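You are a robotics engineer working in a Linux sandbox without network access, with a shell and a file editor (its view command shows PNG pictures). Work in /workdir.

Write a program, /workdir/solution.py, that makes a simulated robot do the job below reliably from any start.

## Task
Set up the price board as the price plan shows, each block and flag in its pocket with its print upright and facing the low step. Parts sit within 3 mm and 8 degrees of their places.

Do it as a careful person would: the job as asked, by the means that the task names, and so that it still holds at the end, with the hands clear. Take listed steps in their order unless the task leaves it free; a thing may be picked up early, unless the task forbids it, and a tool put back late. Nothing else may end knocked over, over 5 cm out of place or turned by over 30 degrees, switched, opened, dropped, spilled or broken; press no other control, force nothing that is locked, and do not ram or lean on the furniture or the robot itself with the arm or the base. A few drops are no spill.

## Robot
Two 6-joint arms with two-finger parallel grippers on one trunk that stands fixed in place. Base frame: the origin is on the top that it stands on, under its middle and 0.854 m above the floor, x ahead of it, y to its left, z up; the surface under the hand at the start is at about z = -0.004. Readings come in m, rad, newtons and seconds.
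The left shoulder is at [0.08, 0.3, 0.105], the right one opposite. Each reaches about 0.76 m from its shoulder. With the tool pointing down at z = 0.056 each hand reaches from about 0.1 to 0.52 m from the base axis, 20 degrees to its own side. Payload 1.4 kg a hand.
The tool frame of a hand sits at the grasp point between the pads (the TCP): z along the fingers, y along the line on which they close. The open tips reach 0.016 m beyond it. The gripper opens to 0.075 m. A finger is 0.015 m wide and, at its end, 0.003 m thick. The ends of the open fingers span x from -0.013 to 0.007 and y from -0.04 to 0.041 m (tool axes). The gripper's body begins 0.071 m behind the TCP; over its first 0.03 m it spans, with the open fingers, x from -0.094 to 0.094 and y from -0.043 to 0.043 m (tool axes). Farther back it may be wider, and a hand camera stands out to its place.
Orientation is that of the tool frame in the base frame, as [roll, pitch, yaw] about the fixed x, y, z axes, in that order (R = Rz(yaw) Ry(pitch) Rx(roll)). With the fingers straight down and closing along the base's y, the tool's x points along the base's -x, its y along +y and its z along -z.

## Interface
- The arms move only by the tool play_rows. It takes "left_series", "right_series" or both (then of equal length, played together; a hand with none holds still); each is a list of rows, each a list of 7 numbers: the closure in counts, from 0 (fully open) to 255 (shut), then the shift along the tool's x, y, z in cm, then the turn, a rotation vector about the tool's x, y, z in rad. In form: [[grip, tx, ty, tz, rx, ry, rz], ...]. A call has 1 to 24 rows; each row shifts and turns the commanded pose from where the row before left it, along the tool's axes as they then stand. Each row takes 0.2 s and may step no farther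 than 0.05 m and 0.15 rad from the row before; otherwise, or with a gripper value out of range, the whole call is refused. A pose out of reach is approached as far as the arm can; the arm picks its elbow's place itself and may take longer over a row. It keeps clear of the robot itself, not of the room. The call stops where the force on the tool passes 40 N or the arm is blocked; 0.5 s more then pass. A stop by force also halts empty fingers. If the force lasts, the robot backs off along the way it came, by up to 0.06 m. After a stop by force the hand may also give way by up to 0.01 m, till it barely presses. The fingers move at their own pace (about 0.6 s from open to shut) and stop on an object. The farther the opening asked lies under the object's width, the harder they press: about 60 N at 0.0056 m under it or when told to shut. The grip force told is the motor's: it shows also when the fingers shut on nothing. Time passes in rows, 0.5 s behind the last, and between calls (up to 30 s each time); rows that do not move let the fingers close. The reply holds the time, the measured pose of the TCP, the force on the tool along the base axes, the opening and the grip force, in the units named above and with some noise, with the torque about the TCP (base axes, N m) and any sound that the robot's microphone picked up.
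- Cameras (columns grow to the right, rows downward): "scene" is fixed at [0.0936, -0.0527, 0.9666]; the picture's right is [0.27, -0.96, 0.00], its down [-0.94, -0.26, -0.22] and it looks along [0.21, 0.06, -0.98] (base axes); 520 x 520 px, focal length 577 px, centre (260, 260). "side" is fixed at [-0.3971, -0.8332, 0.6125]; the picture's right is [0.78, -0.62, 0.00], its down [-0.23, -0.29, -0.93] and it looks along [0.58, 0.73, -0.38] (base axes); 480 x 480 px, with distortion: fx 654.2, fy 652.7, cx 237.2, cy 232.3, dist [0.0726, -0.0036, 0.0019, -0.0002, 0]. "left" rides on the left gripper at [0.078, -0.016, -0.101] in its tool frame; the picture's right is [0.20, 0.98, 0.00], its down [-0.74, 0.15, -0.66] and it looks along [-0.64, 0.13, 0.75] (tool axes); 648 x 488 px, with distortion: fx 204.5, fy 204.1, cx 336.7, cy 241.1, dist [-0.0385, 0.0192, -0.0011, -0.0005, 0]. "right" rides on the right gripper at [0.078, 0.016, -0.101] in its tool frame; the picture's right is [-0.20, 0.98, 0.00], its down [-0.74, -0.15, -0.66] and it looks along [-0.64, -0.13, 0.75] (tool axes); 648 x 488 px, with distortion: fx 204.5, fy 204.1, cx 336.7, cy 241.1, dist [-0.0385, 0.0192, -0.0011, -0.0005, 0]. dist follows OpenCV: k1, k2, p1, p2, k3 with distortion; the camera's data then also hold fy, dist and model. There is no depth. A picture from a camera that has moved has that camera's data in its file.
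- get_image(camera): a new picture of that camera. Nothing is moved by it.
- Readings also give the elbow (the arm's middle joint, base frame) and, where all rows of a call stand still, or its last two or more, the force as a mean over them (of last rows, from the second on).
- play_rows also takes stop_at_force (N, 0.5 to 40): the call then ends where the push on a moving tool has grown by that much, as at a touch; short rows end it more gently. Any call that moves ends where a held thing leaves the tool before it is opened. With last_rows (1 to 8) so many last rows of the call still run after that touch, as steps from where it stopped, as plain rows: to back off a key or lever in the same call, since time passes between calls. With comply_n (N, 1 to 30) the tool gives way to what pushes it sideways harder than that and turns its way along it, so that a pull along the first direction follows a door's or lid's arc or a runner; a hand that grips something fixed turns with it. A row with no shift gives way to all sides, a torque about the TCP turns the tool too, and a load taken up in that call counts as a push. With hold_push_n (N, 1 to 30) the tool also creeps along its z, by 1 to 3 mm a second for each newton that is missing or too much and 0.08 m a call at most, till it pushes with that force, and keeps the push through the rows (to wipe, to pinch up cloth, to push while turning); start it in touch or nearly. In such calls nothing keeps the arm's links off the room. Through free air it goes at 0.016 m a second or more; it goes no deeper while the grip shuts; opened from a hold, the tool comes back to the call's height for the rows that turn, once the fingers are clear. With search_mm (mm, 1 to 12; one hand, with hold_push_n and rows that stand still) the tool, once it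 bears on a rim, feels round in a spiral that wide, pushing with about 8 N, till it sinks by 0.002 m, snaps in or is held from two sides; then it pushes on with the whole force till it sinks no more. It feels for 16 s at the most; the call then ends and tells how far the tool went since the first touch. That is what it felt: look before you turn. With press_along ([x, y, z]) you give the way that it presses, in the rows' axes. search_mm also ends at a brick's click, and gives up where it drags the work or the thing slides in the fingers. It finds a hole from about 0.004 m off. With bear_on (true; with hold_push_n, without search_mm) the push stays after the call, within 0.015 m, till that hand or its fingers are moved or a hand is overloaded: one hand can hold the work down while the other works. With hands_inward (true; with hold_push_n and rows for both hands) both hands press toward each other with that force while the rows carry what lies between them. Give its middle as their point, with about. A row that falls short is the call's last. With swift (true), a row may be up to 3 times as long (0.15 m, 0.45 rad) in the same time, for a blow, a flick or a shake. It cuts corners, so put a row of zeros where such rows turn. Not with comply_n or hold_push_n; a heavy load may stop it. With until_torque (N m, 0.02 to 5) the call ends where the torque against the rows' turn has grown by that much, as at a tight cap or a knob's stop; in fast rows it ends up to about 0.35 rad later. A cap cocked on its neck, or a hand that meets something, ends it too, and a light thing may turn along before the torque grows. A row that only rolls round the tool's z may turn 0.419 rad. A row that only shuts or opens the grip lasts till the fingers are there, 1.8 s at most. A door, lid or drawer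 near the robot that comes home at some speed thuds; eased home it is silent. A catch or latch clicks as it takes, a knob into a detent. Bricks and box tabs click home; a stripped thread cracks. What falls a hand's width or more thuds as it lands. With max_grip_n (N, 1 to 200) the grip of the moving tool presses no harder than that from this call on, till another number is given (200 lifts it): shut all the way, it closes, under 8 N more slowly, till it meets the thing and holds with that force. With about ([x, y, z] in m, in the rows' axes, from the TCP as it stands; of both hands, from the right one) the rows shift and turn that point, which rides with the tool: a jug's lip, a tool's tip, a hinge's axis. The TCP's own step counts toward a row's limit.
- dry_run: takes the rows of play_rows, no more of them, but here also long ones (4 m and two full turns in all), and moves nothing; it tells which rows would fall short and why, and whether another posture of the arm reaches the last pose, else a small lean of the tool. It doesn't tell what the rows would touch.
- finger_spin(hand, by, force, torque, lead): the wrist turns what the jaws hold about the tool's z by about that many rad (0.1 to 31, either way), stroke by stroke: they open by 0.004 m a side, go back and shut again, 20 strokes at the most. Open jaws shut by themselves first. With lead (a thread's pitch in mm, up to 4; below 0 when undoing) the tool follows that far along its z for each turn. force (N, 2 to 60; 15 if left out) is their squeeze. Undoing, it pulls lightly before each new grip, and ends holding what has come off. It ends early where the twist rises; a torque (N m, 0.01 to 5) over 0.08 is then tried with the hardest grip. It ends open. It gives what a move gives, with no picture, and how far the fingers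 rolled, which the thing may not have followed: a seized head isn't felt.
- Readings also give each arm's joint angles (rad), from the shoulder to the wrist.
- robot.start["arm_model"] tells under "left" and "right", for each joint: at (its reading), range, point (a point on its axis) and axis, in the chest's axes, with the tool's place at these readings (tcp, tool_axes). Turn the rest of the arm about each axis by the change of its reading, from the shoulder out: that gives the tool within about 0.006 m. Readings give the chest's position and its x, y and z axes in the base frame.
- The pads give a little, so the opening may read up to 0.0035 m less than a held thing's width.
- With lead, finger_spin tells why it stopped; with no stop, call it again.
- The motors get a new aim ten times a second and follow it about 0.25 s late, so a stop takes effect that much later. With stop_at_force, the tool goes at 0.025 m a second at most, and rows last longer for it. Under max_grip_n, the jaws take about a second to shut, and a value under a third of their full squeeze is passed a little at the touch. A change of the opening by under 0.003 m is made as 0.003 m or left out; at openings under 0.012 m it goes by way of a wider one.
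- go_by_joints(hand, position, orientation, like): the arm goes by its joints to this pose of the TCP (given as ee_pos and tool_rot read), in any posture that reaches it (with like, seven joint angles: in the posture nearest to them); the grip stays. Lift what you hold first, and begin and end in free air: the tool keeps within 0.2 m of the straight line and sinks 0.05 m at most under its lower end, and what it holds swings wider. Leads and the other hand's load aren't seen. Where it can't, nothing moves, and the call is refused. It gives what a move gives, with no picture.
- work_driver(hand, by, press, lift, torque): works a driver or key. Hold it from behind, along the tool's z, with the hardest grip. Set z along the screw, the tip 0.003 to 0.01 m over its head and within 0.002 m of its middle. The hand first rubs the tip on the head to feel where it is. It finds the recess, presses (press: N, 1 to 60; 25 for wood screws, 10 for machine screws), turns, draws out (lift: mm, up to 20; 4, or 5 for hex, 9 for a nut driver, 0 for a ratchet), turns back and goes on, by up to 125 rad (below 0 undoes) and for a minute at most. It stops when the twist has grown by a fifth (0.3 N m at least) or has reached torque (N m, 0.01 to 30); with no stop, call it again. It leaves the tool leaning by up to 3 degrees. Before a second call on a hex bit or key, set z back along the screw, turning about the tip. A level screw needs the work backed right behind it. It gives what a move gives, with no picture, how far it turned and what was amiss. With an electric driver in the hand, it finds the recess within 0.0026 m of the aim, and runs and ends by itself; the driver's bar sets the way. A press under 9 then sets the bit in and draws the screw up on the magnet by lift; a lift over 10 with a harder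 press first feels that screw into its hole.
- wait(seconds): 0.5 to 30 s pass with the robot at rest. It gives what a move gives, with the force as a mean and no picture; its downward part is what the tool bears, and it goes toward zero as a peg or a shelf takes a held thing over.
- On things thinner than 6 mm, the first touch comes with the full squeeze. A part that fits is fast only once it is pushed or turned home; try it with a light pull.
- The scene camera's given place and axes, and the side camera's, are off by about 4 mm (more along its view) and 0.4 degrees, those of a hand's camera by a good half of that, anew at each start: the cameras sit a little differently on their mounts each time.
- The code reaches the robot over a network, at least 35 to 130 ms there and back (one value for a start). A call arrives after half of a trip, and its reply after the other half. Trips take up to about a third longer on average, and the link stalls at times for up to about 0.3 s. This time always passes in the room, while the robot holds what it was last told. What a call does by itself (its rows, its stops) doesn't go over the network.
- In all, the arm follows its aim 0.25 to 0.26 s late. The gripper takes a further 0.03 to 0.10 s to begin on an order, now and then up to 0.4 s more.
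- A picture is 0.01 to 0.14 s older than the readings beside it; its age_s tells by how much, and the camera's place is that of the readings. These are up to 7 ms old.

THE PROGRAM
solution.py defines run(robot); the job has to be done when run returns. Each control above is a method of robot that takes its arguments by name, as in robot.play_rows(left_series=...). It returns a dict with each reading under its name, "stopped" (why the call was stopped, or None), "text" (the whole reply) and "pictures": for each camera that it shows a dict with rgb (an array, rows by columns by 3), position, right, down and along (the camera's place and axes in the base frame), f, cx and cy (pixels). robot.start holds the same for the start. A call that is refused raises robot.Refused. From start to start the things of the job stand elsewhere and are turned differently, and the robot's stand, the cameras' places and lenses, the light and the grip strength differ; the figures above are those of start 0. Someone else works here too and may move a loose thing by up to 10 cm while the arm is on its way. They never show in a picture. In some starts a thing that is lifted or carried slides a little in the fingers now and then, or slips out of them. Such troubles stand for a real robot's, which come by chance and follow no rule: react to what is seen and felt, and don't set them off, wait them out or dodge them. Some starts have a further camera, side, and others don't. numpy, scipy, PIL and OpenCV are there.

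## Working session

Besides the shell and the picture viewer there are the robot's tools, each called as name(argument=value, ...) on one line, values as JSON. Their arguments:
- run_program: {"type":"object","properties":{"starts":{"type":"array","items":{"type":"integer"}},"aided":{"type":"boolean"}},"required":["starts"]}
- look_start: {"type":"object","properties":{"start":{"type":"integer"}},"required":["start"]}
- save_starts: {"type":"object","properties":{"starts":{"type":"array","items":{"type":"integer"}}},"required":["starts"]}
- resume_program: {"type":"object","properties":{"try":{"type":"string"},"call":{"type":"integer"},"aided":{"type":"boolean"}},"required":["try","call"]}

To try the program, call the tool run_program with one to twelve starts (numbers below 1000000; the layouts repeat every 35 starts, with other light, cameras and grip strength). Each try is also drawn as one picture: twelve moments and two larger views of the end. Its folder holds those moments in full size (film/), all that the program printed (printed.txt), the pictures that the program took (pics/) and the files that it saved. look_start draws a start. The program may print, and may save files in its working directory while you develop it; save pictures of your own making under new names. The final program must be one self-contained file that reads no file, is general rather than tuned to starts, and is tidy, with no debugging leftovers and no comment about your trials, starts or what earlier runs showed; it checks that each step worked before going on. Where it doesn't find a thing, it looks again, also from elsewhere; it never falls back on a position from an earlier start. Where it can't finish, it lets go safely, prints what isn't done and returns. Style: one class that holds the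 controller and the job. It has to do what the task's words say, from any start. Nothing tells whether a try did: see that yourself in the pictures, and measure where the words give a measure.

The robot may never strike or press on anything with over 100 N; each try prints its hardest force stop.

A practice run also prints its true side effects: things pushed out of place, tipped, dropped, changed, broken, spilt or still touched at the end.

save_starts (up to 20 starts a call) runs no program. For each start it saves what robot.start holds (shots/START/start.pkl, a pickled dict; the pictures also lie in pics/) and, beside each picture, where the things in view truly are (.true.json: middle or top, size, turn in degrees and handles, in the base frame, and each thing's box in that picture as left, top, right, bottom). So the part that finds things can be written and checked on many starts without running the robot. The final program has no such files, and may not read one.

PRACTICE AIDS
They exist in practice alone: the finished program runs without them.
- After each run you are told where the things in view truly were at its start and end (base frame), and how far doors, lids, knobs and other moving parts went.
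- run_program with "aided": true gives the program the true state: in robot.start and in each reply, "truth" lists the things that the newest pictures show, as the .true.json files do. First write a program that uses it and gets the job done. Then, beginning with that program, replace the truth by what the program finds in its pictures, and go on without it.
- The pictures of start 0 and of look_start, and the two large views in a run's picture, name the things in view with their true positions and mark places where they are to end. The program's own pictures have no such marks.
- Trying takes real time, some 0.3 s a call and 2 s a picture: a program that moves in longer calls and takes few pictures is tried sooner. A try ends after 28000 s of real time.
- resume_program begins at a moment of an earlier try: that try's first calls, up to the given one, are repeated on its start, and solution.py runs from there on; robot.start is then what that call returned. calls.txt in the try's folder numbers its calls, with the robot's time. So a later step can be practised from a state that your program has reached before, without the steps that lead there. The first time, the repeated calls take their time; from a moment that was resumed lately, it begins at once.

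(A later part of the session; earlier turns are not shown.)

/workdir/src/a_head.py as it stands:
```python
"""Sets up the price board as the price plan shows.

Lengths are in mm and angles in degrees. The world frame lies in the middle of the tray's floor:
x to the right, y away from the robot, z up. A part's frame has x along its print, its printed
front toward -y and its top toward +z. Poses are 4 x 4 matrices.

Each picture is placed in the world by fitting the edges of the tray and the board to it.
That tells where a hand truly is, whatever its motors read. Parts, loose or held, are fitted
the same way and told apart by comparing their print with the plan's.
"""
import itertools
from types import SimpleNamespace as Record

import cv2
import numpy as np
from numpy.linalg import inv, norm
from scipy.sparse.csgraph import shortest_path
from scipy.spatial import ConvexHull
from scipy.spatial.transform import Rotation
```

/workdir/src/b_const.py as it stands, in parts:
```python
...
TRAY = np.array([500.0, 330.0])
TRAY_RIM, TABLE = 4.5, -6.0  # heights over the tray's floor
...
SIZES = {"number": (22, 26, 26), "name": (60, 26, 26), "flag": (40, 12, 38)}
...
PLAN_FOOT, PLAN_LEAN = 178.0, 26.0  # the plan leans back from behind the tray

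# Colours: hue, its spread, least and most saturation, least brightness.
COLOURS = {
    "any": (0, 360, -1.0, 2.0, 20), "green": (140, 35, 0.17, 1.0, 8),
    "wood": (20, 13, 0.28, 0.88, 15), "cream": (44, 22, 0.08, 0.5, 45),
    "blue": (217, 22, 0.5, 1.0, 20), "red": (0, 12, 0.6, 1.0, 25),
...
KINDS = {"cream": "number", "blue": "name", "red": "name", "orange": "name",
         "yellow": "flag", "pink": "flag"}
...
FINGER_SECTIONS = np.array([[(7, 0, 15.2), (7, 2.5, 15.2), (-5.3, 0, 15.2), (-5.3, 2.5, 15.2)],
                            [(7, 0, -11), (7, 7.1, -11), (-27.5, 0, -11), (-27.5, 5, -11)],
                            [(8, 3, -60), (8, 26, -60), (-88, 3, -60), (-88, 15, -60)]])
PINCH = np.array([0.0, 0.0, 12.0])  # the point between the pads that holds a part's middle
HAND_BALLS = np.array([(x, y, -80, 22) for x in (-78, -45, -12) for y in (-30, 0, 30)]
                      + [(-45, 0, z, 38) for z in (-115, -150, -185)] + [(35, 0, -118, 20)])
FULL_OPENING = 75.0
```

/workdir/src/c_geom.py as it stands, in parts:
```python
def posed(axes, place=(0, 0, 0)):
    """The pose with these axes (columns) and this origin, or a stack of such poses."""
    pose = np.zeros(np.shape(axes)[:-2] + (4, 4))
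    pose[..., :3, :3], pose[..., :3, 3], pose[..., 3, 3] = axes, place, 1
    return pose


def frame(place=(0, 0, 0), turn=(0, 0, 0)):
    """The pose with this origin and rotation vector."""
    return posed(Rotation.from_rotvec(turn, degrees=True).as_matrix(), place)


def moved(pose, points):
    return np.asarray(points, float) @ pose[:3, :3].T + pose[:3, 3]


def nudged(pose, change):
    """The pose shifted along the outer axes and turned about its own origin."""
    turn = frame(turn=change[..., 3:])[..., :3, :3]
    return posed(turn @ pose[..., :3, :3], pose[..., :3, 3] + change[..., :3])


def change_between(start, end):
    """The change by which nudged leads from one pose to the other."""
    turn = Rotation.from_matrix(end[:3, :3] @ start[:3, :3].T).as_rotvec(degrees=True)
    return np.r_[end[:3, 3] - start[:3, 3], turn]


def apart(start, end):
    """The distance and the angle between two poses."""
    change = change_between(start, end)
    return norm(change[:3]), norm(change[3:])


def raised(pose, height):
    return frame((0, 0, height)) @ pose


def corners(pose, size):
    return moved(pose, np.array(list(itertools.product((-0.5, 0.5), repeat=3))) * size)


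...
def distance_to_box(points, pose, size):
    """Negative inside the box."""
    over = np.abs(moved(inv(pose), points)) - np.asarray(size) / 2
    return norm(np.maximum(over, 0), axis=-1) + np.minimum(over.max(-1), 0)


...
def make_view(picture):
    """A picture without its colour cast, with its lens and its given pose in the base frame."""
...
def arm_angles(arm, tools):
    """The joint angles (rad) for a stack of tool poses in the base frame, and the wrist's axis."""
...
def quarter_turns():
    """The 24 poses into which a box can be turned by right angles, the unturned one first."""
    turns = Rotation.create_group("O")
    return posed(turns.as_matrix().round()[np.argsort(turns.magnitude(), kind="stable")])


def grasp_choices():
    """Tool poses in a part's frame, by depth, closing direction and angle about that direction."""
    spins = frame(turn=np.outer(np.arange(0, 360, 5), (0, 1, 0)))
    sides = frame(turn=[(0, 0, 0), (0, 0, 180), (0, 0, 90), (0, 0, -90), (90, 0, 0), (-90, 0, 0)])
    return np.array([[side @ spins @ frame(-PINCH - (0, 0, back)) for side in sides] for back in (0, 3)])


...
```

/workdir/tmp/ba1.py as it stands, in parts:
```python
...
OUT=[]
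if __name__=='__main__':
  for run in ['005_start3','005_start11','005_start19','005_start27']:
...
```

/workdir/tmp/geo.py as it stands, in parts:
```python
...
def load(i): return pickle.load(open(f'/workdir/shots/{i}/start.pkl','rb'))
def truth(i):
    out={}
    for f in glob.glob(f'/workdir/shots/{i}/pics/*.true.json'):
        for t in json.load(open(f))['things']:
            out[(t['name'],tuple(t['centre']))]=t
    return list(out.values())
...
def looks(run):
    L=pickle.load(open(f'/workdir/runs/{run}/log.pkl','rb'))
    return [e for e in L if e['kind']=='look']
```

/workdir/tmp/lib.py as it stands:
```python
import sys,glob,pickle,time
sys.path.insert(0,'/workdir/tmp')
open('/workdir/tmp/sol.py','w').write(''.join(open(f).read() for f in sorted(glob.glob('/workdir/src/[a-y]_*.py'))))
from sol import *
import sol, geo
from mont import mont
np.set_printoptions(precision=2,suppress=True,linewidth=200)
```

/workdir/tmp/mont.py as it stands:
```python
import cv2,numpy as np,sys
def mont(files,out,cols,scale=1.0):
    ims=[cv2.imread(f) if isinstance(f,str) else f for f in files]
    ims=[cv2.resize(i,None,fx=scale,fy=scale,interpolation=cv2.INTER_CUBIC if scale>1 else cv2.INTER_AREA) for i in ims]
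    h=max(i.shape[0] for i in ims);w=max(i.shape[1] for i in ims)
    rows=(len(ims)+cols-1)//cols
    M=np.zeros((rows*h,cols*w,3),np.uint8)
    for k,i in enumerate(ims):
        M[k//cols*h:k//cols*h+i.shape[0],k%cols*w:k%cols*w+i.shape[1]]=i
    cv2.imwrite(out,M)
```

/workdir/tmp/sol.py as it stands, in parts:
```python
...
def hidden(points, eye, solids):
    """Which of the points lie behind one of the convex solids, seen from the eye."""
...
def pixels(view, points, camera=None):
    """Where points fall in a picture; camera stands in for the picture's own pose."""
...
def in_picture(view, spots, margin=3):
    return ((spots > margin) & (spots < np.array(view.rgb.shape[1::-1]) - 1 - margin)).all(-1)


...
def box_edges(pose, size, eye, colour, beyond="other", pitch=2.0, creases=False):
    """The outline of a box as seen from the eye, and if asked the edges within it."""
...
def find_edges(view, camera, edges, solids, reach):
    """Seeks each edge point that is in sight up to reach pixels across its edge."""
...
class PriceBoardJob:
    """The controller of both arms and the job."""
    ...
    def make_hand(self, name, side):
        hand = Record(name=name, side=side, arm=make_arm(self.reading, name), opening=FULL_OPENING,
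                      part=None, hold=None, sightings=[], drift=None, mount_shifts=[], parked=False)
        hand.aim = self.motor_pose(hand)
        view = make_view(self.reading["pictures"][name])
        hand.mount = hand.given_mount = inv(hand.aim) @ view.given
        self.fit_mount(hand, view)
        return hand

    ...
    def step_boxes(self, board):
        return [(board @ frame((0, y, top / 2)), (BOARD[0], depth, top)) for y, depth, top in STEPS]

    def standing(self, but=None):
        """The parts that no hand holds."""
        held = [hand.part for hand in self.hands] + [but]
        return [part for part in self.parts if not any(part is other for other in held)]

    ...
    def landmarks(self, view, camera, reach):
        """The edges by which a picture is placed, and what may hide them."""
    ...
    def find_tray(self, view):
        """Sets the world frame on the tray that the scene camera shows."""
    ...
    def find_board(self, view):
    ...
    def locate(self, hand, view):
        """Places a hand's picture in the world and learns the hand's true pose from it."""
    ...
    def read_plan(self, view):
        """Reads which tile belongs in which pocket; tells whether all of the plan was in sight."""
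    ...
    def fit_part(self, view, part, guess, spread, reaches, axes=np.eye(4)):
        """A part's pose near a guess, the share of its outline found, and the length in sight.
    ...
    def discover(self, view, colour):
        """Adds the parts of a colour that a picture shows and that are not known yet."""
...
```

View /workdir/tmp/m0.png

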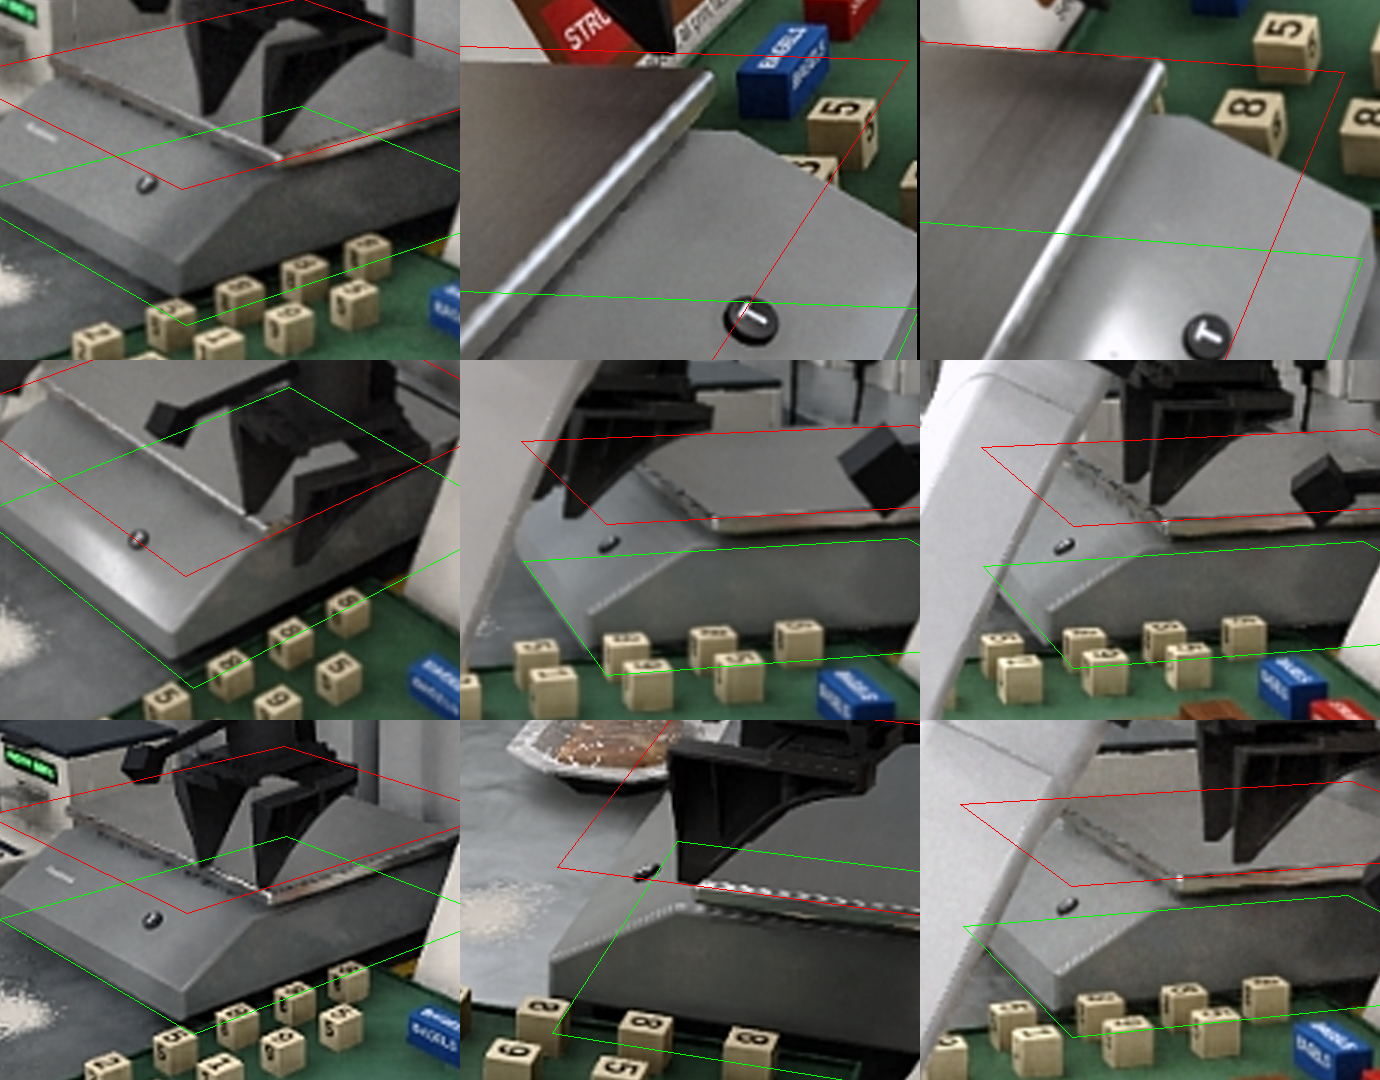

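```bash
cd /workdir && python3 - <<'EOF'
s=open('src/c_geom.py').read()
i=s.index('def grasp_choices')
s=s[:i]+'''def grasp_choices(size):
    """Tool poses in a part's frame, with the width that each closes on and what it costs."""
    spins = frame(turn=np.outer(np.arange(0, 360, 5), (0, 1, 0)))
    sides = frame(turn=[(0, 0, 0), (0, 0, 180), (0, 0, 90), (0, 0, -90), (90, 0, 0), (-90, 0, 0)])
    turns = np.tile((sides[:, None] @ spins).reshape(-1, 4, 4), (2, 1, 1))
    shallow = np.repeat((0, 1), len(turns) // 2)
    surface = (np.divide(size, 2) / (np.abs(turns[:, :3, 2]) + 1e-9)).min(1)
    back = PINCH + np.maximum(surface - 13, 0) + 3 * shallow
    widths = np.abs(turns[:, :3, 1]) @ size
    return Record(tools=turns @ posed(np.tile(np.eye(3), (len(turns), 1, 1)), np.outer(back, (0, 0, -1))),
                  widths=widths, costs=0.1 * shallow + 0.02 * np.maximum(widths - 30, 0))


def finger_points():
    """Points on the outer face and the edges of a finger."""
    shares = np.linspace(0, 1, 4)[:, None, None]
    sections = np.concatenate([a + shares * (b - a) for a, b in zip(FINGER_SECTIONS, FINGER_SECTIONS[1:])])
    face = sections[:, 1] + shares * (sections[:, 3] - sections[:, 1])
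    return np.unique(np.r_[face.reshape(-1, 3), sections[:, 2]], axis=0)


def drift_terms(poses):
    """How twelve errors of an arm's stand and tool show at each pose, and a key to its nearness."""
    axes, places = poses[:, :3, :3], poses[:, :3, 3]
    terms = np.zeros((len(poses), 6, 12))
    terms[:, :, :6] = np.diag([6, 6, 6, 1, 1, 1])
    terms[:, :3, 3:6] = np.radians(np.cross(places[:, None], np.eye(3)))
    terms[:, :3, 6:9], terms[:, 3:, 9:] = 8 * axes, 3 * axes
    return terms, np.c_[places / 200, axes.reshape(-1, 9) / 1.5]


def nearness(keys, others):
    distance = np.sqrt(3) * cdist(keys, others)
    return (1 + distance) * np.exp(-distance)


TURNS = quarter_turns()
GRASPS = {kind: grasp_choices(size) for kind, size in SIZES.items()}
FINGER_POINTS = finger_points()
'''
open('src/c_geom.py','w').write(s)
s=open('src/a_head.py').read()
s=s.replace("from scipy.spatial.transform","from scipy.spatial.distance import cdist\nfrom scipy.spatial.transform")
open('src/a_head.py','w').write(s)
s=open('src/b_const.py').read()
s=s.replace("PINCH = np.array([0.0, 0.0, 12.0])  # the point between the pads that holds a part's middle","PINCH = 12.0  # how far beyond the TCP a block's middle is held")
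s=s.replace("""
# Colours:""","""# Kept clear beside the tray, by middle and size: the scale's pan and front, and the goods.
KEEP_OUT = [((-420, 195, 50), (320, 290, 106)), ((-420, 15, 38), (320, 80, 84)),
            ((420, 0, 5), (320, 400, 24))]

# Colours:""")
s+="""REST = np.array([233.0, 400.0, 150.0])  # where the left hand waits, in the base frame
"""
open('src/b_const.py','w').write(s)
EOF
cat > src/e_move.py <<'EOF'

    # ---- Where a hand is and where it can be ----

    def motor_pose(self, hand):
        """The tool's pose in the base frame as the motors read it."""
        axes = Rotation.from_euler("xyz", self.reading[f"{hand.name}_tool_rot"]).as_matrix()
        return posed(axes, 1000 * np.array(self.reading[f"{hand.name}_ee_pos"]))

    def width(self, hand):
        return 1000 * self.reading[f"{hand.name}_gripper_width"]

    def learn_drift(self, hand, tool):
        """Fits the gap between read and true tool poses to all sightings, the newest exactly."""
        read = self.base @ self.motor_pose(hand)
        hand.sightings = [old for old in hand.sightings if np.any(np.greater(apart(old[0], read), (12, 5)))]
        hand.sightings = hand.sightings[-80:] + [(read, change_between(read, tool))]
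        poses, gaps = (np.array(column) for column in zip(*hand.sightings))
        terms, keys = drift_terms(poses)
        terms, local = terms.reshape(-1, 12), np.square([4, 4, 4, 1.2, 1.2, 1.2])
        noise = np.diag([0.03] * (len(poses) - 1) + [1e-4])
        weights = np.linalg.solve(terms @ terms.T + np.kron(nearness(keys, keys) + noise, np.diag(local)), gaps.ravel())
        hand.drift = Record(errors=weights @ terms, keys=keys, bumps=weights.reshape(-1, 6) * local)

    def drift(self, hand, poses):
        if hand.drift is None:
            return np.zeros((len(poses), 6))
        terms, keys = drift_terms(poses)
        return terms @ hand.drift.errors + nearness(keys, hand.drift.keys) @ hand.drift.bumps

    def tool(self, hand):
        """The tool's true pose."""
        read = (self.base @ self.motor_pose(hand))[None]
        return nudged(read, self.drift(hand, read))[0]

    def aims_for(self, hand, tools):
        """What the motors read when the tool truly has these poses."""
        rough = nudged(tools, -self.drift(hand, tools))
        return inv(self.base) @ nudged(tools, -self.drift(hand, rough))

    def leeway(self, hand, tools):
        """How far, in degrees, the joints stay from their limits at each pose."""
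        angles, _ = arm_angles(hand.arm, self.aims_for(hand, tools))
        return np.degrees(np.minimum(angles - hand.arm.limits[:, 0], hand.arm.limits[:, 1] - angles).min(1))

    def heading(self, hand, place):
        """The frame at a place whose x points away from the arm's foot."""
        x, y, _ = place - moved(self.base, hand.arm.foot)
        return frame(place, (0, 0, np.degrees(np.arctan2(y, x))))

    def eased(self, hand, tool):
        """The pose, leaned in or out as little as needed to be within reach."""
        leans = np.array(sorted(np.arange(-30, 61, 1.5), key=abs))
        turns = -np.outer(leans, self.heading(hand, tool[:3, 3])[:3, 1])
        tools = nudged(tool, np.c_[0 * turns, turns])
        return tools[np.minimum(self.leeway(hand, tools), 2).argmax()]

    def hanging(self, hand, place, lean=0, roll=0):
        """The pose at a place with the fingers down and the camera toward the arm's foot."""
        return self.eased(hand, self.heading(hand, np.asarray(place, float))
                          @ frame(turn=(0, 180 - lean, 0)) @ frame(turn=(0, 0, roll)))

    def clearance(self, hand, tools, opening, but=None):
        """The least distance of the hand and what it holds from anything, at each pose."""
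        fingers = FINGER_POINTS + (0, opening / 2, 0)
        points = np.r_[fingers, fingers * (1, -1, 1)]
        if hand.part and hand.part is not but:
            points = np.r_[points, corners(hand.hold, hand.part.size), corners(hand.hold, hand.part.size * (0.3, 1, 1))]
        balls = np.r_[np.c_[points, np.zeros(len(points))], HAND_BALLS, [(88, -18 * hand.side, -112, 22)]]
        points = balls[:, :3] @ tools[:, :3, :3].transpose(0, 2, 1) + tools[:, None, :3, 3]
        _, axis = arm_angles(hand.arm, inv(self.base) @ tools)
        motor = tools[:, :3, 3] + tools[:, :3, :3] @ hand.arm.wrist + 65 * axis @ self.base[:3, :3].T
        points, radii = np.concatenate([points, motor[:, None]], 1), np.append(balls[:, 3], 42)

        lean = np.radians(PLAN_LEAN)
        room = (PLAN_FOOT - 6 - points[..., 1]) * np.cos(lean) + points[..., 2] * np.sin(lean)
        rim = np.abs((np.abs(points[..., :2]) - TRAY / 2).max(-1) + 2)
        room = np.minimum(room, np.hypot(np.maximum(rim - 2, 0), np.maximum(points[..., 2] - TRAY_RIM, 0)))
        room = np.minimum(room, points[..., 2] - TABLE * (np.abs(points[..., :2]) > TRAY / 2).any(-1))
        boxes = self.step_boxes(self.board) + [(frame(middle), size) for middle, size in KEEP_OUT]
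        for pose, size in boxes + [(part.pose, part.size) for part in self.standing(but)]:
            near = np.abs(points - pose[:3, 3]).max(-1) < norm(size) / 2 + radii + 25
            room[near] = np.minimum(room[near], distance_to_box(points[near], pose, size))
        return (room - radii).min(1)

    # ---- Moving ----

    def play(self, hand, aims, pace=30, **options):
        """Commands a hand through poses of the base frame; tells whether it ran to the end."""
        rows, closure = [], round(255 * (1 - hand.opening / FULL_OPENING))
        for aim, longest in zip(aims, np.broadcast_to(pace, len(aims))):
            start, change = hand.aim, change_between(hand.aim, aim)
            count = int(max(norm(change[:3]) / longest, norm(change[3:]) / 8)) + 1
            for share in np.arange(1, count + 1) / count:
                last, hand.aim = hand.aim, nudged(start, share * change)
                step = change_between(np.eye(4), inv(last) @ hand.aim)
                rows.append([closure] + (step[:3] / 10).tolist() + np.radians(step[3:]).tolist())
        hand.parked = False
        for first in range(0, len(rows), 24):
            self.reading = self.robot.play_rows(**{f"{hand.name}_series": rows[first:first + 24]}, **options)
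            if self.reading["stopped"] or "out of reach" in self.reading["text"]:
                hand.aim = self.motor_pose(hand)
                return False
        return True

    def move(self, hand, tools, pace=30):
        return self.play(hand, self.aims_for(hand, np.array(tools)), pace)

    def steer(self, hand, tools, pace=10):
        """Like move, but makes up for the lag with which the hand now trails its command."""
        lag = change_between(self.motor_pose(hand), hand.aim)
        return self.play(hand, nudged(self.aims_for(hand, np.array(tools)), np.clip(lag, -6, 6)), pace)

    def settle(self, hand, tool, tolerance):
        """Corrects the hand's pose until it is that near to this one."""
        for _ in range(4):
            distance, angle = apart(self.tool(hand), tool)
            if max(distance, angle) < tolerance or not self.steer(hand, [tool]):
                break

    def grip(self, hand, opening):
        hand.opening = min(opening, FULL_OPENING)
        self.play(hand, [hand.aim] * 2)

    def line(self, hand, start, end):
        """Reachable poses along a straight line, the wrist turning the way that it can."""
        down = frame(turn=(0, 180, 0))
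        first, last = (Rotation.from_matrix((inv(self.heading(hand, pose[:3, 3]) @ down) @ pose)[:3, :3])
                       .as_euler("YXZ") for pose in (start, end))
        count = int(max(apart(start, end)[0] / 28, np.degrees(norm(last - first)) / 7)) + 1
        return [self.eased(hand, self.heading(hand, start[:3, 3] + share * (end - start)[:3, 3]) @ down
                           @ posed(Rotation.from_euler("YXZ", first + share * (last - first)).as_matrix()))
                for share in np.arange(1, count + 1) / count]

    def travel(self, hand, end):
        """Takes the hand up, across above all things and down to a pose."""
        start = self.tool(hand)
        margin = 14 if len(hand.sightings) > 3 else 24
        for height in np.arange(max(start[2, 3], end[2, 3]), 400, 10):
            rise, fall = (raised(pose, height - pose[2, 3]) for pose in (start, end))
            across = [self.eased(hand, rise)] + self.line(hand, rise, fall)
            if height > 145 or self.clearance(hand, np.array(across), self.width(hand)).min() > margin:
                break
        path = self.line(hand, start, rise) + across[1:] + self.line(hand, fall, end)
        arrived = self.move(hand, path)
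        if arrived:
            hand.aim = nudged(hand.aim, 0.2 * change_between(hand.aim, self.motor_pose(hand)))
        return arrived

    def park(self, hand):
        if not hand.parked:
            hand.parked = self.travel(hand, self.hanging(hand, moved(self.base, REST * (1, hand.side, 1))))
EOF
cd tmp && cat > t_loc.py <<'EOF'
from lib import *
def setup(run):
    L=pickle.load(open(f'/workdir/runs/{run}/log.pkl','rb'))
    st=L[0]['r']; J=PriceBoardJob(Record(start=st)); v=make_view(st['pictures']['scene'])
    J.find_tray(v),J.find_board(v),J.read_plan(v)
    for c in KINDS: J.discover(v,c)
    J.parts=[p for p in J.parts if (np.abs(p.pose[:2,3])<TRAY/2).all()]
    return L,J
if __name__=='__main__':
  for run in sys.argv[1:]:
    L,J=setup(run)
    for e in L:
        if e['kind']=='look' and e['h'] in('left','right'):
            h=J.hands[e['h']=='right']; J.reading=e['last']; v=make_view(e['r']['pictures'][e['h']])
            g=J.tool(h); t0=time.time(); ok=J.locate(h,v)
            print(run,e['h'],e['tag'],ok,'%.2f'%v.share,v.count,g[:3,3].round(),change_between(g,v.tool),'%.2fs'%(time.time()-t0))
EOF
python3 t_loc.py 005_start3 005_start19
```

```text
005_start3 right cal True 0.89 344 [ 146. -279.  100.] [-0.05 -0.13 -7.94  2.19 -0.53 -4.5 ] 0.07s
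005_start3 right cal True 0.86 368 [ 146. -279.   92.] [-0.04  0.06 -0.34  0.02  0.04 -0.05] 0.04s
005_start3 right cal True 0.82 363 [ 146. -280.   92.] [ 0.04 -0.06  0.37 -0.07 -0.01  0.07] 0.04s
005_start3 right  True 0.71 504 [107. -69. 123.] [-0.94 -2.45 -0.54 -0.24 -1.45 -0.35] 0.07s
005_start3 right  True 0.67 526 [124. -38.  89.] [ 0.16 -0.24  0.39 -0.2  -0.12 -0.12] 0.05s
005_start3 right  True 0.72 423 [187. -39.  86.] [ 0.63 -0.4   0.42 -0.23 -0.51 -0.19] 0.07s
005_start3 right  True 0.71 480 [155. -86.  75.] [ 1.3   0.2  -0.27  0.02  0.02 -0.12] 0.05s
005_start3 right  True 0.82 322 [ 190. -135.   70.] [-0.11 -0.17  0.51 -0.02 -0.1  -0.07] 0.04s
005_start3 right  True 0.69 463 [ 126. -136.   71.] [ 1.78  0.4  -0.19 -0.46 -0.23 -0.05] 0.05s
005_start3 right  True 0.71 326 [  41. -135.   71.] [ 0.66 -0.21 -0.19  0.2   0.07 -0.14] 0.07s
005_start3 right  True 0.76 372 [ 39. -40.  89.] [-0.3  -0.3  -2.33  0.37 -0.35 -0.14] 0.07s
005_start3 right  True 0.62 538 [156.   1.  90.] [ 0.44  0.67 -0.62 -0.13  0.09 -0.09] 0.05s
005_start3 right  True 0.72 346 [-52. -50.  88.] [ 0.36  0.56 -2.04  0.09 -0.34  0.05] 0.08s
005_start3 right  True 0.52 281 [ -53. -111.   66.] [-0.4  -0.37  0.52 -0.16  0.25  0.14] 0.07s
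005_start3 right  True 0.51 250 [ -52. -111.   37.] [-1.24  0.63  1.4  -0.11  0.53 -0.03] 0.05s
005_start3 right  True 0.67 494 [106. -70. 109.] [-0.1  -0.32 -0.22 -0.04 -0.01 -0.02] 0.05s
005_start3 left cal True 0.65 275 [ -89. -223.  101.] [-9.96  4.97 -7.56 -1.48  1.64 -0.21] 0.07s
005_start3 left cal True 0.64 275 [ -99. -218.   94.] [ 0.05 -0.45 -0.31 -0.02  0.06 -0.12] 0.05s
005_start3 left cal True 0.65 301 [ -99. -218.   94.] [-0.01 -0.35  0.2   0.04 -0.06 -0.04] 0.04s
005_start3 left  True 0.58 426 [-104.  -67.  120.] [ 3.91 -0.85 -2.07 -0.27 -2.03 -0.1 ] 0.08s
005_start3 left  True 0.57 322 [ -59. -106.   68.] [-2.59  2.23 -1.01 -0.03 -0.01 -0.16] 0.08s
005_start3 left  False 0.47 212 [ -65. -106.   34.] [-0.  0.  0. -0.  0.  0.] 0.12s
005_start3 left  True 0.71 284 [ -63. -105.   72.] [ 1.09 -0.23  2.19 -0.67  0.17  0.22] 0.05s
005_start3 left  True 0.56 349 [-166. -129.   70.] [ 2.75  0.82 -2.39 -0.34 -0.87  0.29] 0.08s
005_start3 left  True 0.81 249 [-218. -129.   67.] [-0.68 -2.23  3.23 -0.11 -0.09 -0.16] 0.04s
005_start3 left  True 0.54 269 [-220.  -16.   71.] [ 2.89  1.91 -2.92  0.24 -0.37  0.1 ] 0.06s
005_start3 left  True 0.60 431 [-164.  -13.   68.] [-2.04 -0.36  1.77 -0.09  0.31  0.3 ] 0.05s
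005_start3 left  True 0.60 426 [-165.   48.   71.] [ 1.34  0.63  0.77  0.01 -0.63 -0.05] 0.08s
005_start3 left  True 0.63 283 [-216.  105.   72.] [-1.4   0.52 -0.41  0.3  -0.47  0.36] 0.08s
005_start3 left  True 0.64 436 [-102.   99.   73.] [-0.89  0.64  1.11 -0.33  0.3   0.48] 0.08s
005_start3 left  True 0.61 540 [-103.   37.  100.] [ 1.05 -0.54  1.12 -0.06  0.05  0.14] 0.09s
005_start3 left  True 0.64 480 [ 29. -34.  96.] [ 1.49  0.08 -1.12 -0.29  0.65  0.14] 0.09s
005_start3 left  True 0.54 393 [-99. -67. 108.] [-0.22 -0.37 -0.59  0.08  0.01  0.14] 0.05s
005_start19 right cal True 0.84 335 [ 107. -293.   91.] [13.94  6.6   0.43 -1.82 -1.42 -2.34] 0.07s
005_start19 right cal True 0.85 319 [ 120. -286.   92.] [-0.07  0.13 -0.21  0.04  0.01 -0.02] 0.04s
005_start19 right cal True 0.85 374 [ 120. -286.   92.] [-0.44 -0.33  0.03 -0.11 -0.03  0.1 ] 0.04s
005_start19 right  True 0.72 520 [113. -66. 121.] [-0.18 -4.89  0.23 -0.76  1.39 -0.56] 0.08s
005_start19 right  True 0.65 604 [131. -38.  86.] [-1.28 -0.46  0.06 -0.73  0.05  0.1 ] 0.05s
005_start19 right  True 0.69 439 [193. -38.  85.] [-1.5  -1.11  0.25 -0.05  0.28 -0.15] 0.08s
005_start19 right  True 0.75 476 [162. -86.  76.] [ 1.01 -0.21 -0.83  0.19  0.23 -0.07] 0.05s
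005_start19 right  True 0.86 306 [ 196. -133.   68.] [-2.83 -1.39 -0.2  -0.25  0.21  0.07] 0.04s
005_start19 right  True 0.72 449 [ 133. -134.   70.] [ 1.69  0.7  -0.17 -0.4  -0.05 -0.1 ] 0.05s
005_start19 right  True 0.77 349 [  50. -134.   70.] [ 0.59  0.31 -0.21 -0.04 -0.17 -0.02] 0.07s
005_start19 right  True 0.70 433 [ 48. -38.  87.] [-0.07 -0.83  0.2   0.25 -0.1  -0.11] 0.08s
005_start19 right  True 0.64 556 [160.   2.  94.] [-0.12 -0.24 -0.35  0.21  0.45 -0.  ] 0.05s
005_start19 right  True 0.67 485 [200.  62.  87.] [ 0.86  0.45  0.71 -0.34 -0.01 -0.12] 0.08s
005_start19 right  True 0.66 374 [-43. -49.  93.] [ 0.69  0.18 -2.46 -0.09 -0.37  0.13] 0.08s
005_start19 right  True 0.80 275 [ -43. -109.   67.] [ 2.63  2.03  1.27 -0.29  0.1  -0.06] 0.07s
005_start19 right  True 0.64 262 [ -40. -107.   38.] [-1.7   1.56  0.34 -0.08  0.04 -0.12] 0.05s
005_start19 right  True 0.68 544 [112. -71. 110.] [-0.65 -0.26 -0.25  0.08  0.11  0.07] 0.05s
005_start19 left cal True 0.78 235 [-133. -256.   90.] [ 1.15  4.38 -0.6   0.95 -0.04 -0.75] 0.07s
005_start19 left cal True 0.74 216 [-131. -251.   89.] [ 0.38  0.01 -0.56  0.08  0.22  0.02] 0.04s
005_start19 left cal True 0.79 259 [-131. -251.   89.] [ 0.35  0.12  0.03 -0.   -0.02  0.07] 0.04s
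005_start19 left  True 0.90 416 [-93. -72. 120.] [ 0.44  0.96  0.96  0.27 -0.31 -0.15] 0.08s
005_start19 left  True 0.91 265 [ -52. -108.   70.] [-1.65  1.35 -1.03 -0.05  0.01  0.02] 0.08s
005_start19 left  True 0.72 221 [ -55. -107.   35.] [ 1.01  0.24 -0.2  -0.32 -0.01  0.17] 0.05s
005_start19 left  True 0.87 265 [ -55. -108.   72.] [-0.12  0.31 -0.29 -0.04 -0.09  0.09] 0.05s
005_start19 left  True 0.85 342 [-156. -133.   69.] [-0.27  0.48  0.56 -0.09 -0.08  0.04] 0.08s
005_start19 left  True 0.88 258 [-210. -132.   72.] [-0.38  0.53 -0.05  0.01 -0.24 -0.06] 0.05s
005_start19 left  True 0.63 267 [-213.  -15.   73.] [ 1.19  1.75 -2.28  0.5   0.02  0.29] 0.07s
005_start19 left  True 0.72 425 [-159.  -14.   71.] [-2.38  0.14  0.05  0.08  0.08 -0.01] 0.05s
005_start19 left  True 0.67 407 [-159.   46.   73.] [ 0.94 -0.47  1.63  0.06 -0.15 -0.05] 0.08s
005_start19 left  True 0.52 285 [-213.  103.   73.] [-0.65  3.62 -3.13 -2.1   0.27 -0.58] 0.07s
005_start19 left  True 0.67 393 [-95.  94.  74.] [-2.02  0.41  1.02  0.26  0.02  0.11] 0.08s
005_start19 left  True 0.58 536 [-97.  32. 102.] [-0.67  0.2  -0.81 -0.11 -0.17 -0.  ] 0.09s
005_start19 left  True 0.76 570 [ 36. -37.  99.] [ 1.19 -0.64 -0.21 -0.37  0.52  0.04] 0.09s
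005_start19 left  True 0.86 387 [-91. -70. 112.] [ 0.06 -0.84 -0.   -0.09  0.01 -0.12] 0.05s
```

```bash
cd /workdir/tmp && cat >> lib.py <<'EOF'
def overlay(J,v,extra=None,k=1):
    im=np.clip(v.rgb,0,255).astype(np.uint8)[...,::-1].copy()
    im=cv2.resize(im,None,fx=k,fy=k,interpolation=cv2.INTER_CUBIC)
    e,s=J.landmarks(v,v.pose,2) if extra is None else extra
    f=find_edges(v,v.pose,e,s,2)
    if f is None: return im
    P=pixels(v,f.points); m=((P-f.spots)*f.normal).sum(1)
    for p,w,d in zip(P,f.weight,m):
        c=(0,0,255) if w==0 else (0,255,0) if abs(d)<0.5 else (0,255,255) if d>0 else (255,255,0)
        x,y=((p+.5)*k).astype(int); im[y:y+2,x:x+2]=c
    return im
EOF
cat > t_loc2.py <<'EOF'
from t_loc import *
ims=[]
for a in sys.argv[1:]:
    run,idx=a.split(':'); idx=list(map(int,idx.split(',')))
    L,J=setup(run); n=0
    for e in L:
        if e['kind']=='look' and e['h'] in('left','right'):
            h=J.hands[e['h']=='right']; J.reading=e['last']; v=make_view(e['r']['pictures'][e['h']])
            ok=J.locate(h,v)
            if n in idx: ims.append(overlay(J,v)); print(n,v.share)
            n+=1
mont(ims,'m0.png',2,1)
EOF
rm -f m0.png; python3 t_loc2.py 005_start3:4,14,21,25 005_start19:26,29
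```

```text
4 0.6729192408849527
14 0.5066266654584437
21 0.473645327767218
25 0.5412355923158877
26 0.6296986510251444
29 0.5181326718433547
```

View /workdir/tmp/m0.png

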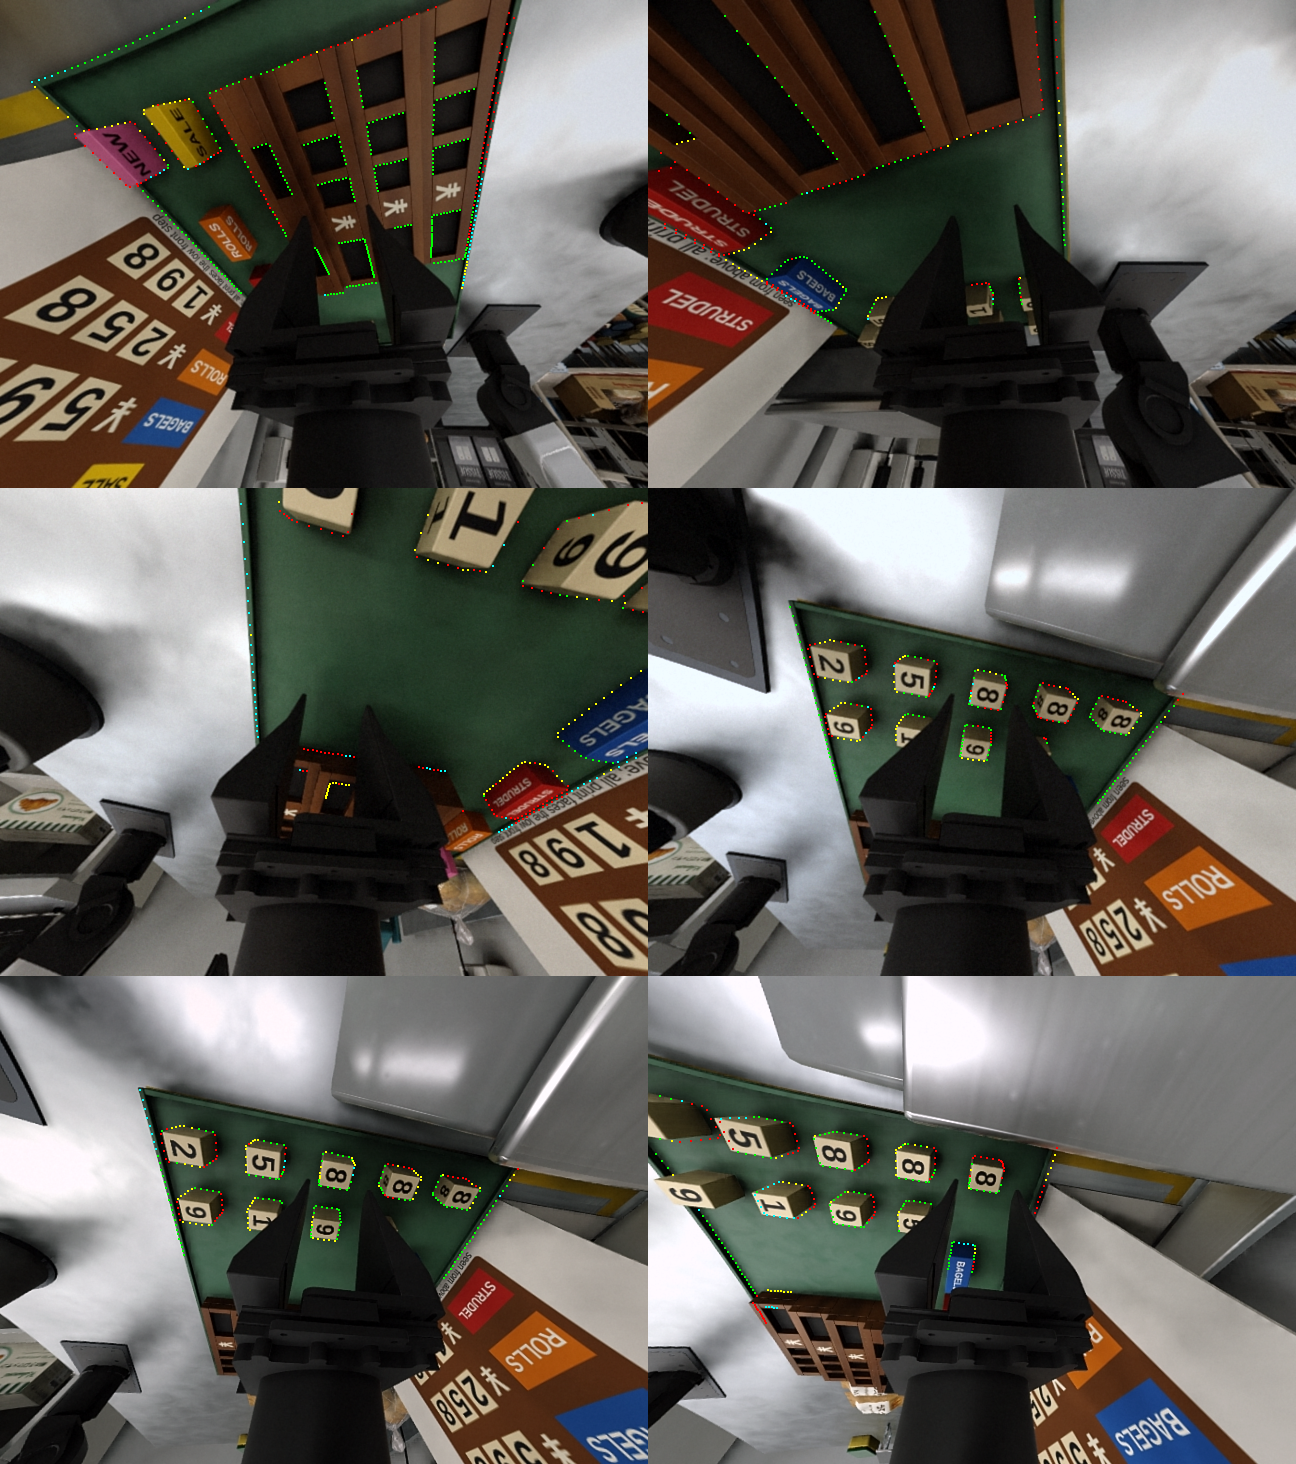

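```bash
cd /workdir/tmp && cat > t_zoom.py <<'EOF'
from t_loc import *
ims=[]
L,J=setup('005_start3'); n=0
def fit_size(v,p):
    # free size fit
    pose,sh,ln=J.fit_part(v,p,p.pose,(3,3,.1,.1,.1,10),(6,3,2))
    return pose,sh,ln
for e in L:
    if e['kind']=='look' and e['h'] in('left','right'):
        h=J.hands[e['h']=='right']; J.reading=e['last']; v=make_view(e['r']['pictures'][e['h']])
        ok=J.locate(h,v)
        for p in J.parts:
            c=pixels(v,corners(p.pose,p.size))
            if in_picture(v,c,5).all() and norm(p.pose[:3,3]-v.pose[:3,3])<(150 if p.kind=='number' else 175) and not hidden(corners(p.pose,p.size),v.pose[:3,3],v.solids).any():
                pose,sh,ln=J.fit_part(v,p,p.pose,(3,3,.1,.1,.1,10),(6,3,2))
                pose2,sh2,ln=J.fit_part(v,p,pose,(5,5,5,3,3,10),(3,2,2))
                print(n,p.colour,'%.2f %.2f'%(sh,sh2),change_between(p.pose,pose),change_between(pose,pose2))
                im=overlay(J,v,(box_edges(pose,p.size,v.pose[:3,3],p.colour,'other',1.5,True),[]),3)
                x,y=(c.mean(0)*3).astype(int)
                ims.append(np.pad(im,((150,150),(150,150),(0,0)))[y:y+300,x:x+300])
        n+=1
mont(ims[:12],'m0.png',4,1)
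EOF
rm -f m0.png; python3 t_zoom.py
```

```text
Traceback (most recent call last):
  File "/workdir/tmp/t_zoom.py", line 22, in <module>
    mont(ims[:12],'m0.png',4,1)
    ~~~~^^^^^^^^^^^^^^^^^^^^^^^
  File "/workdir/tmp/mont.py", line 5, in mont
    h=max(i.shape[0] for i in ims);w=max(i.shape[1] for i in ims)
ValueError: max() iterable argument is empty
```

View /workdir/tmp/m0.png

```text
The path /workdir/tmp/m0.png does not exist. Please provide a valid path.
```

```bash
cd /workdir/tmp && sed -i "s/(150 if p.kind=='number' else 175)/(175 if p.kind=='number' else 200)/" t_zoom.py && python3 t_zoom.py
```

```text
11 yellow 0.95 0.99 [-0.52 -0.77 -0.02  0.05 -0.01 -0.83] [-0.14  0.59 -0.9   0.89 -0.31  0.59]
23 cream 0.81 0.99 [ 1.67  1.42 -0.02  0.02 -0.04  0.63] [ 0.43  0.71 -4.13  1.37 -0.33 -0.37]
23 cream 0.83 1.00 [ 0.31  1.61 -0.02 -0.01 -0.01  1.26] [ 1.96  0.27 -3.18 -1.04 -1.4  -0.45]
23 cream 0.75 1.00 [ 1.24  0.57 -0.01  0.01 -0.01 -1.71] [ 0.53  1.35 -3.7   0.95 -0.42  1.62]
24 cream 0.93 0.99 [-0.19 -0.1  -0.01 -0.01 -0.02  1.06] [ 0.74  0.09 -1.05 -0.97 -1.01 -0.97]
26 cream 0.60 0.73 [ 0.15  0.71 -0.01  0.   -0.01  0.77] [ 0.35 -0.94 -2.72  0.7   0.12 -0.45]
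26 cream 0.96 1.00 [ 0.21  0.02 -0.03  0.02 -0.02  0.58] [ 0.23  0.15 -1.78 -0.1  -0.02 -0.31]
26 cream 0.88 0.92 [ 0.22 -0.37 -0.03  0.02 -0.01 -0.48] [ 0.18  0.69 -1.21  1.35  0.02  0.17]
27 cream 0.82 0.92 [ 0.1   0.28 -0.02 -0.01 -0.01  1.55] [ 0.26 -0.65 -2.04  0.39 -0.06 -0.37]
27 cream 0.88 0.92 [ 0.17 -0.3  -0.01 -0.01 -0.04 -0.4 ] [ 0.08 -0.   -0.4  -0.52 -0.38 -0.03]
27 cream 0.91 0.92 [-0.09 -0.13 -0.03  0.02 -0.01 -0.36] [ 0.08  0.26 -0.54  1.3  -0.08  0.18]
29 cream 0.91 0.94 [ 0.   -0.43 -0.01  0.03 -0.02  1.1 ] [ 0.05  0.04 -0.3   0.98 -0.11 -0.12]
29 blue 0.97 0.98 [ 0.3   0.05  0.01  0.01 -0.03 -0.51] [-0.    0.05  0.32  0.6  -0.68 -0.01]
30 cream 0.98 0.99 [-0.01 -0.39 -0.02 -0.01 -0.04  0.2 ] [ 0.14  0.08 -0.54 -0.26 -0.2  -0.04]
30 cream 0.87 0.91 [ 0.14 -0.41 -0.02  0.01 -0.04  0.09] [ 0.28 -0.33 -1.29  0.88 -0.17 -0.02]
```

View /workdir/tmp/m0.png

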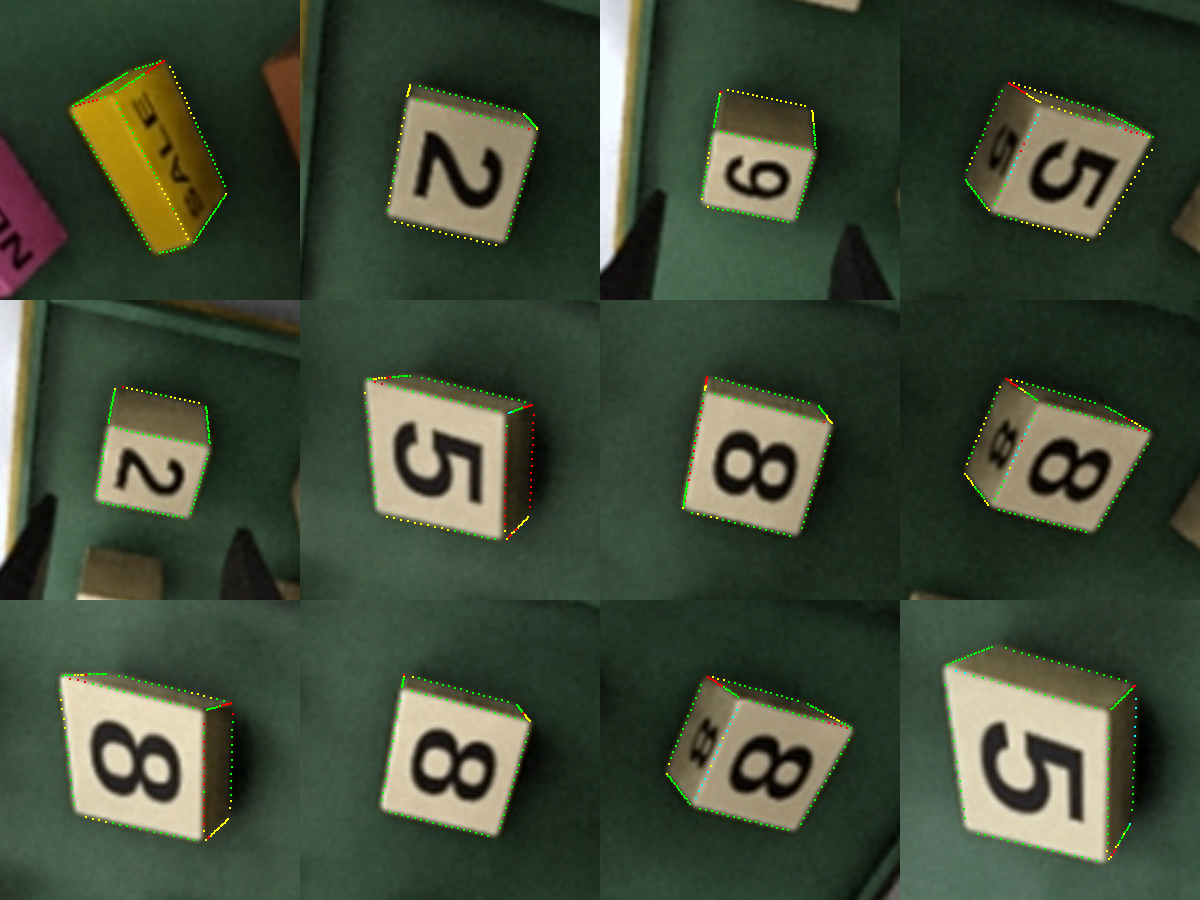

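```bash
cd /workdir && sed -i 's/"cream": (44, 22, 0.08, 0.5, 45)/"cream": (46, 22, 0.08, 0.6, 18)/' src/b_const.py && cd tmp && cat > t_map.py <<'EOF'
from lib import *
for i in map(int,sys.argv[1:]) if len(sys.argv)>1 else range(0,35,2):
    st=geo.load(i); J=PriceBoardJob(Record(start=st)); v=make_view(st['pictures']['scene'])
    ok=J.find_tray(v),J.find_board(v),J.read_plan(v)
    if not all(ok): continue
    for c in KINDS: J.discover(v,c)
    T=np.array([1000*np.array(t['centre']) for t in geo.truth(i) if 'block' in t['name'] or 'flag' in t['name']])
    bag=[t for t in geo.truth(i) if 'bagels' in t['name']][0]
    W=moved(J.base,T); P=np.array([p.pose[:3,3] for p in J.parts])
    D=cdist(W,P); k=D.min(1)<25; W=W[k]; P=P[D.argmin(1)[k]]
    a=W[:,0]+1j*W[:,1]; b=P[:,0]+1j*P[:,1]
    c,*_=np.linalg.lstsq(np.c_[a,np.ones(len(a))],b,rcond=None)
    r=np.abs(b-(c[0]*a+c[1]))
    print(i,len(J.parts),k.sum(),'scale %.4f'%abs(c[0]),'res %.2f max %.2f'%(r.mean(),r.max()),'floor z in world %.1f'%(np.median(W[:,2])-13), 'bagels-board',moved(inv(J.board),[p.pose[:3,3] for p in J.parts if p.colour=='blue'][0]),'minshare %.2f'%min(p.share for p in J.parts))
EOF
python3 t_map.py 3 19 0 2 5 7 9 11 13 16 22 27
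```

```text
3 14 13 scale 1.0065 res 0.45 max 0.93 floor z in world 7.2 bagels-board [-201.85  164.88   13.  ] minshare 0.67
19 16 14 scale 1.0020 res 0.50 max 0.88 floor z in world 1.2 bagels-board [-200.59  164.82   13.  ] minshare 0.52
0 14 14 scale 1.0119 res 0.38 max 0.69 floor z in world 8.8 bagels-board [-203.28  165.28   13.  ] minshare 0.81
2 16 13 scale 0.9967 res 0.40 max 0.80 floor z in world -2.2 bagels-board [-199.57  163.23   13.  ] minshare 0.57
5 14 14 scale 1.0038 res 0.39 max 0.65 floor z in world -0.5 bagels-board [-200.09  164.64   13.  ] minshare 0.86
7 14 14 scale 1.0090 res 0.40 max 0.91 floor z in world 4.3 bagels-board [-201.7   165.01   13.  ] minshare 0.58
9 15 13 scale 0.9972 res 0.39 max 0.89 floor z in world -1.0 bagels-board [-199.62  162.89   13.  ] minshare 0.62
11 16 14 scale 1.0100 res 0.43 max 1.13 floor z in world 6.0 bagels-board [-201.83  165.45   13.  ] minshare 0.60
13 15 14 scale 1.0076 res 0.46 max 0.75 floor z in world 5.4 bagels-board [-201.57  164.97   13.  ] minshare 0.69
16 14 13 scale 1.0095 res 0.29 max 0.61 floor z in world 3.8 bagels-board [-201.46  165.43   13.  ] minshare 0.65
22 14 14 scale 1.0095 res 0.28 max 0.64 floor z in world 4.0 bagels-board [-202.19  165.38   13.  ] minshare 0.82
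27 14 14 scale 1.0081 res 0.48 max 0.80 floor z in world 4.6 bagels-board [-202.06  165.58   13.  ] minshare 0.74
```

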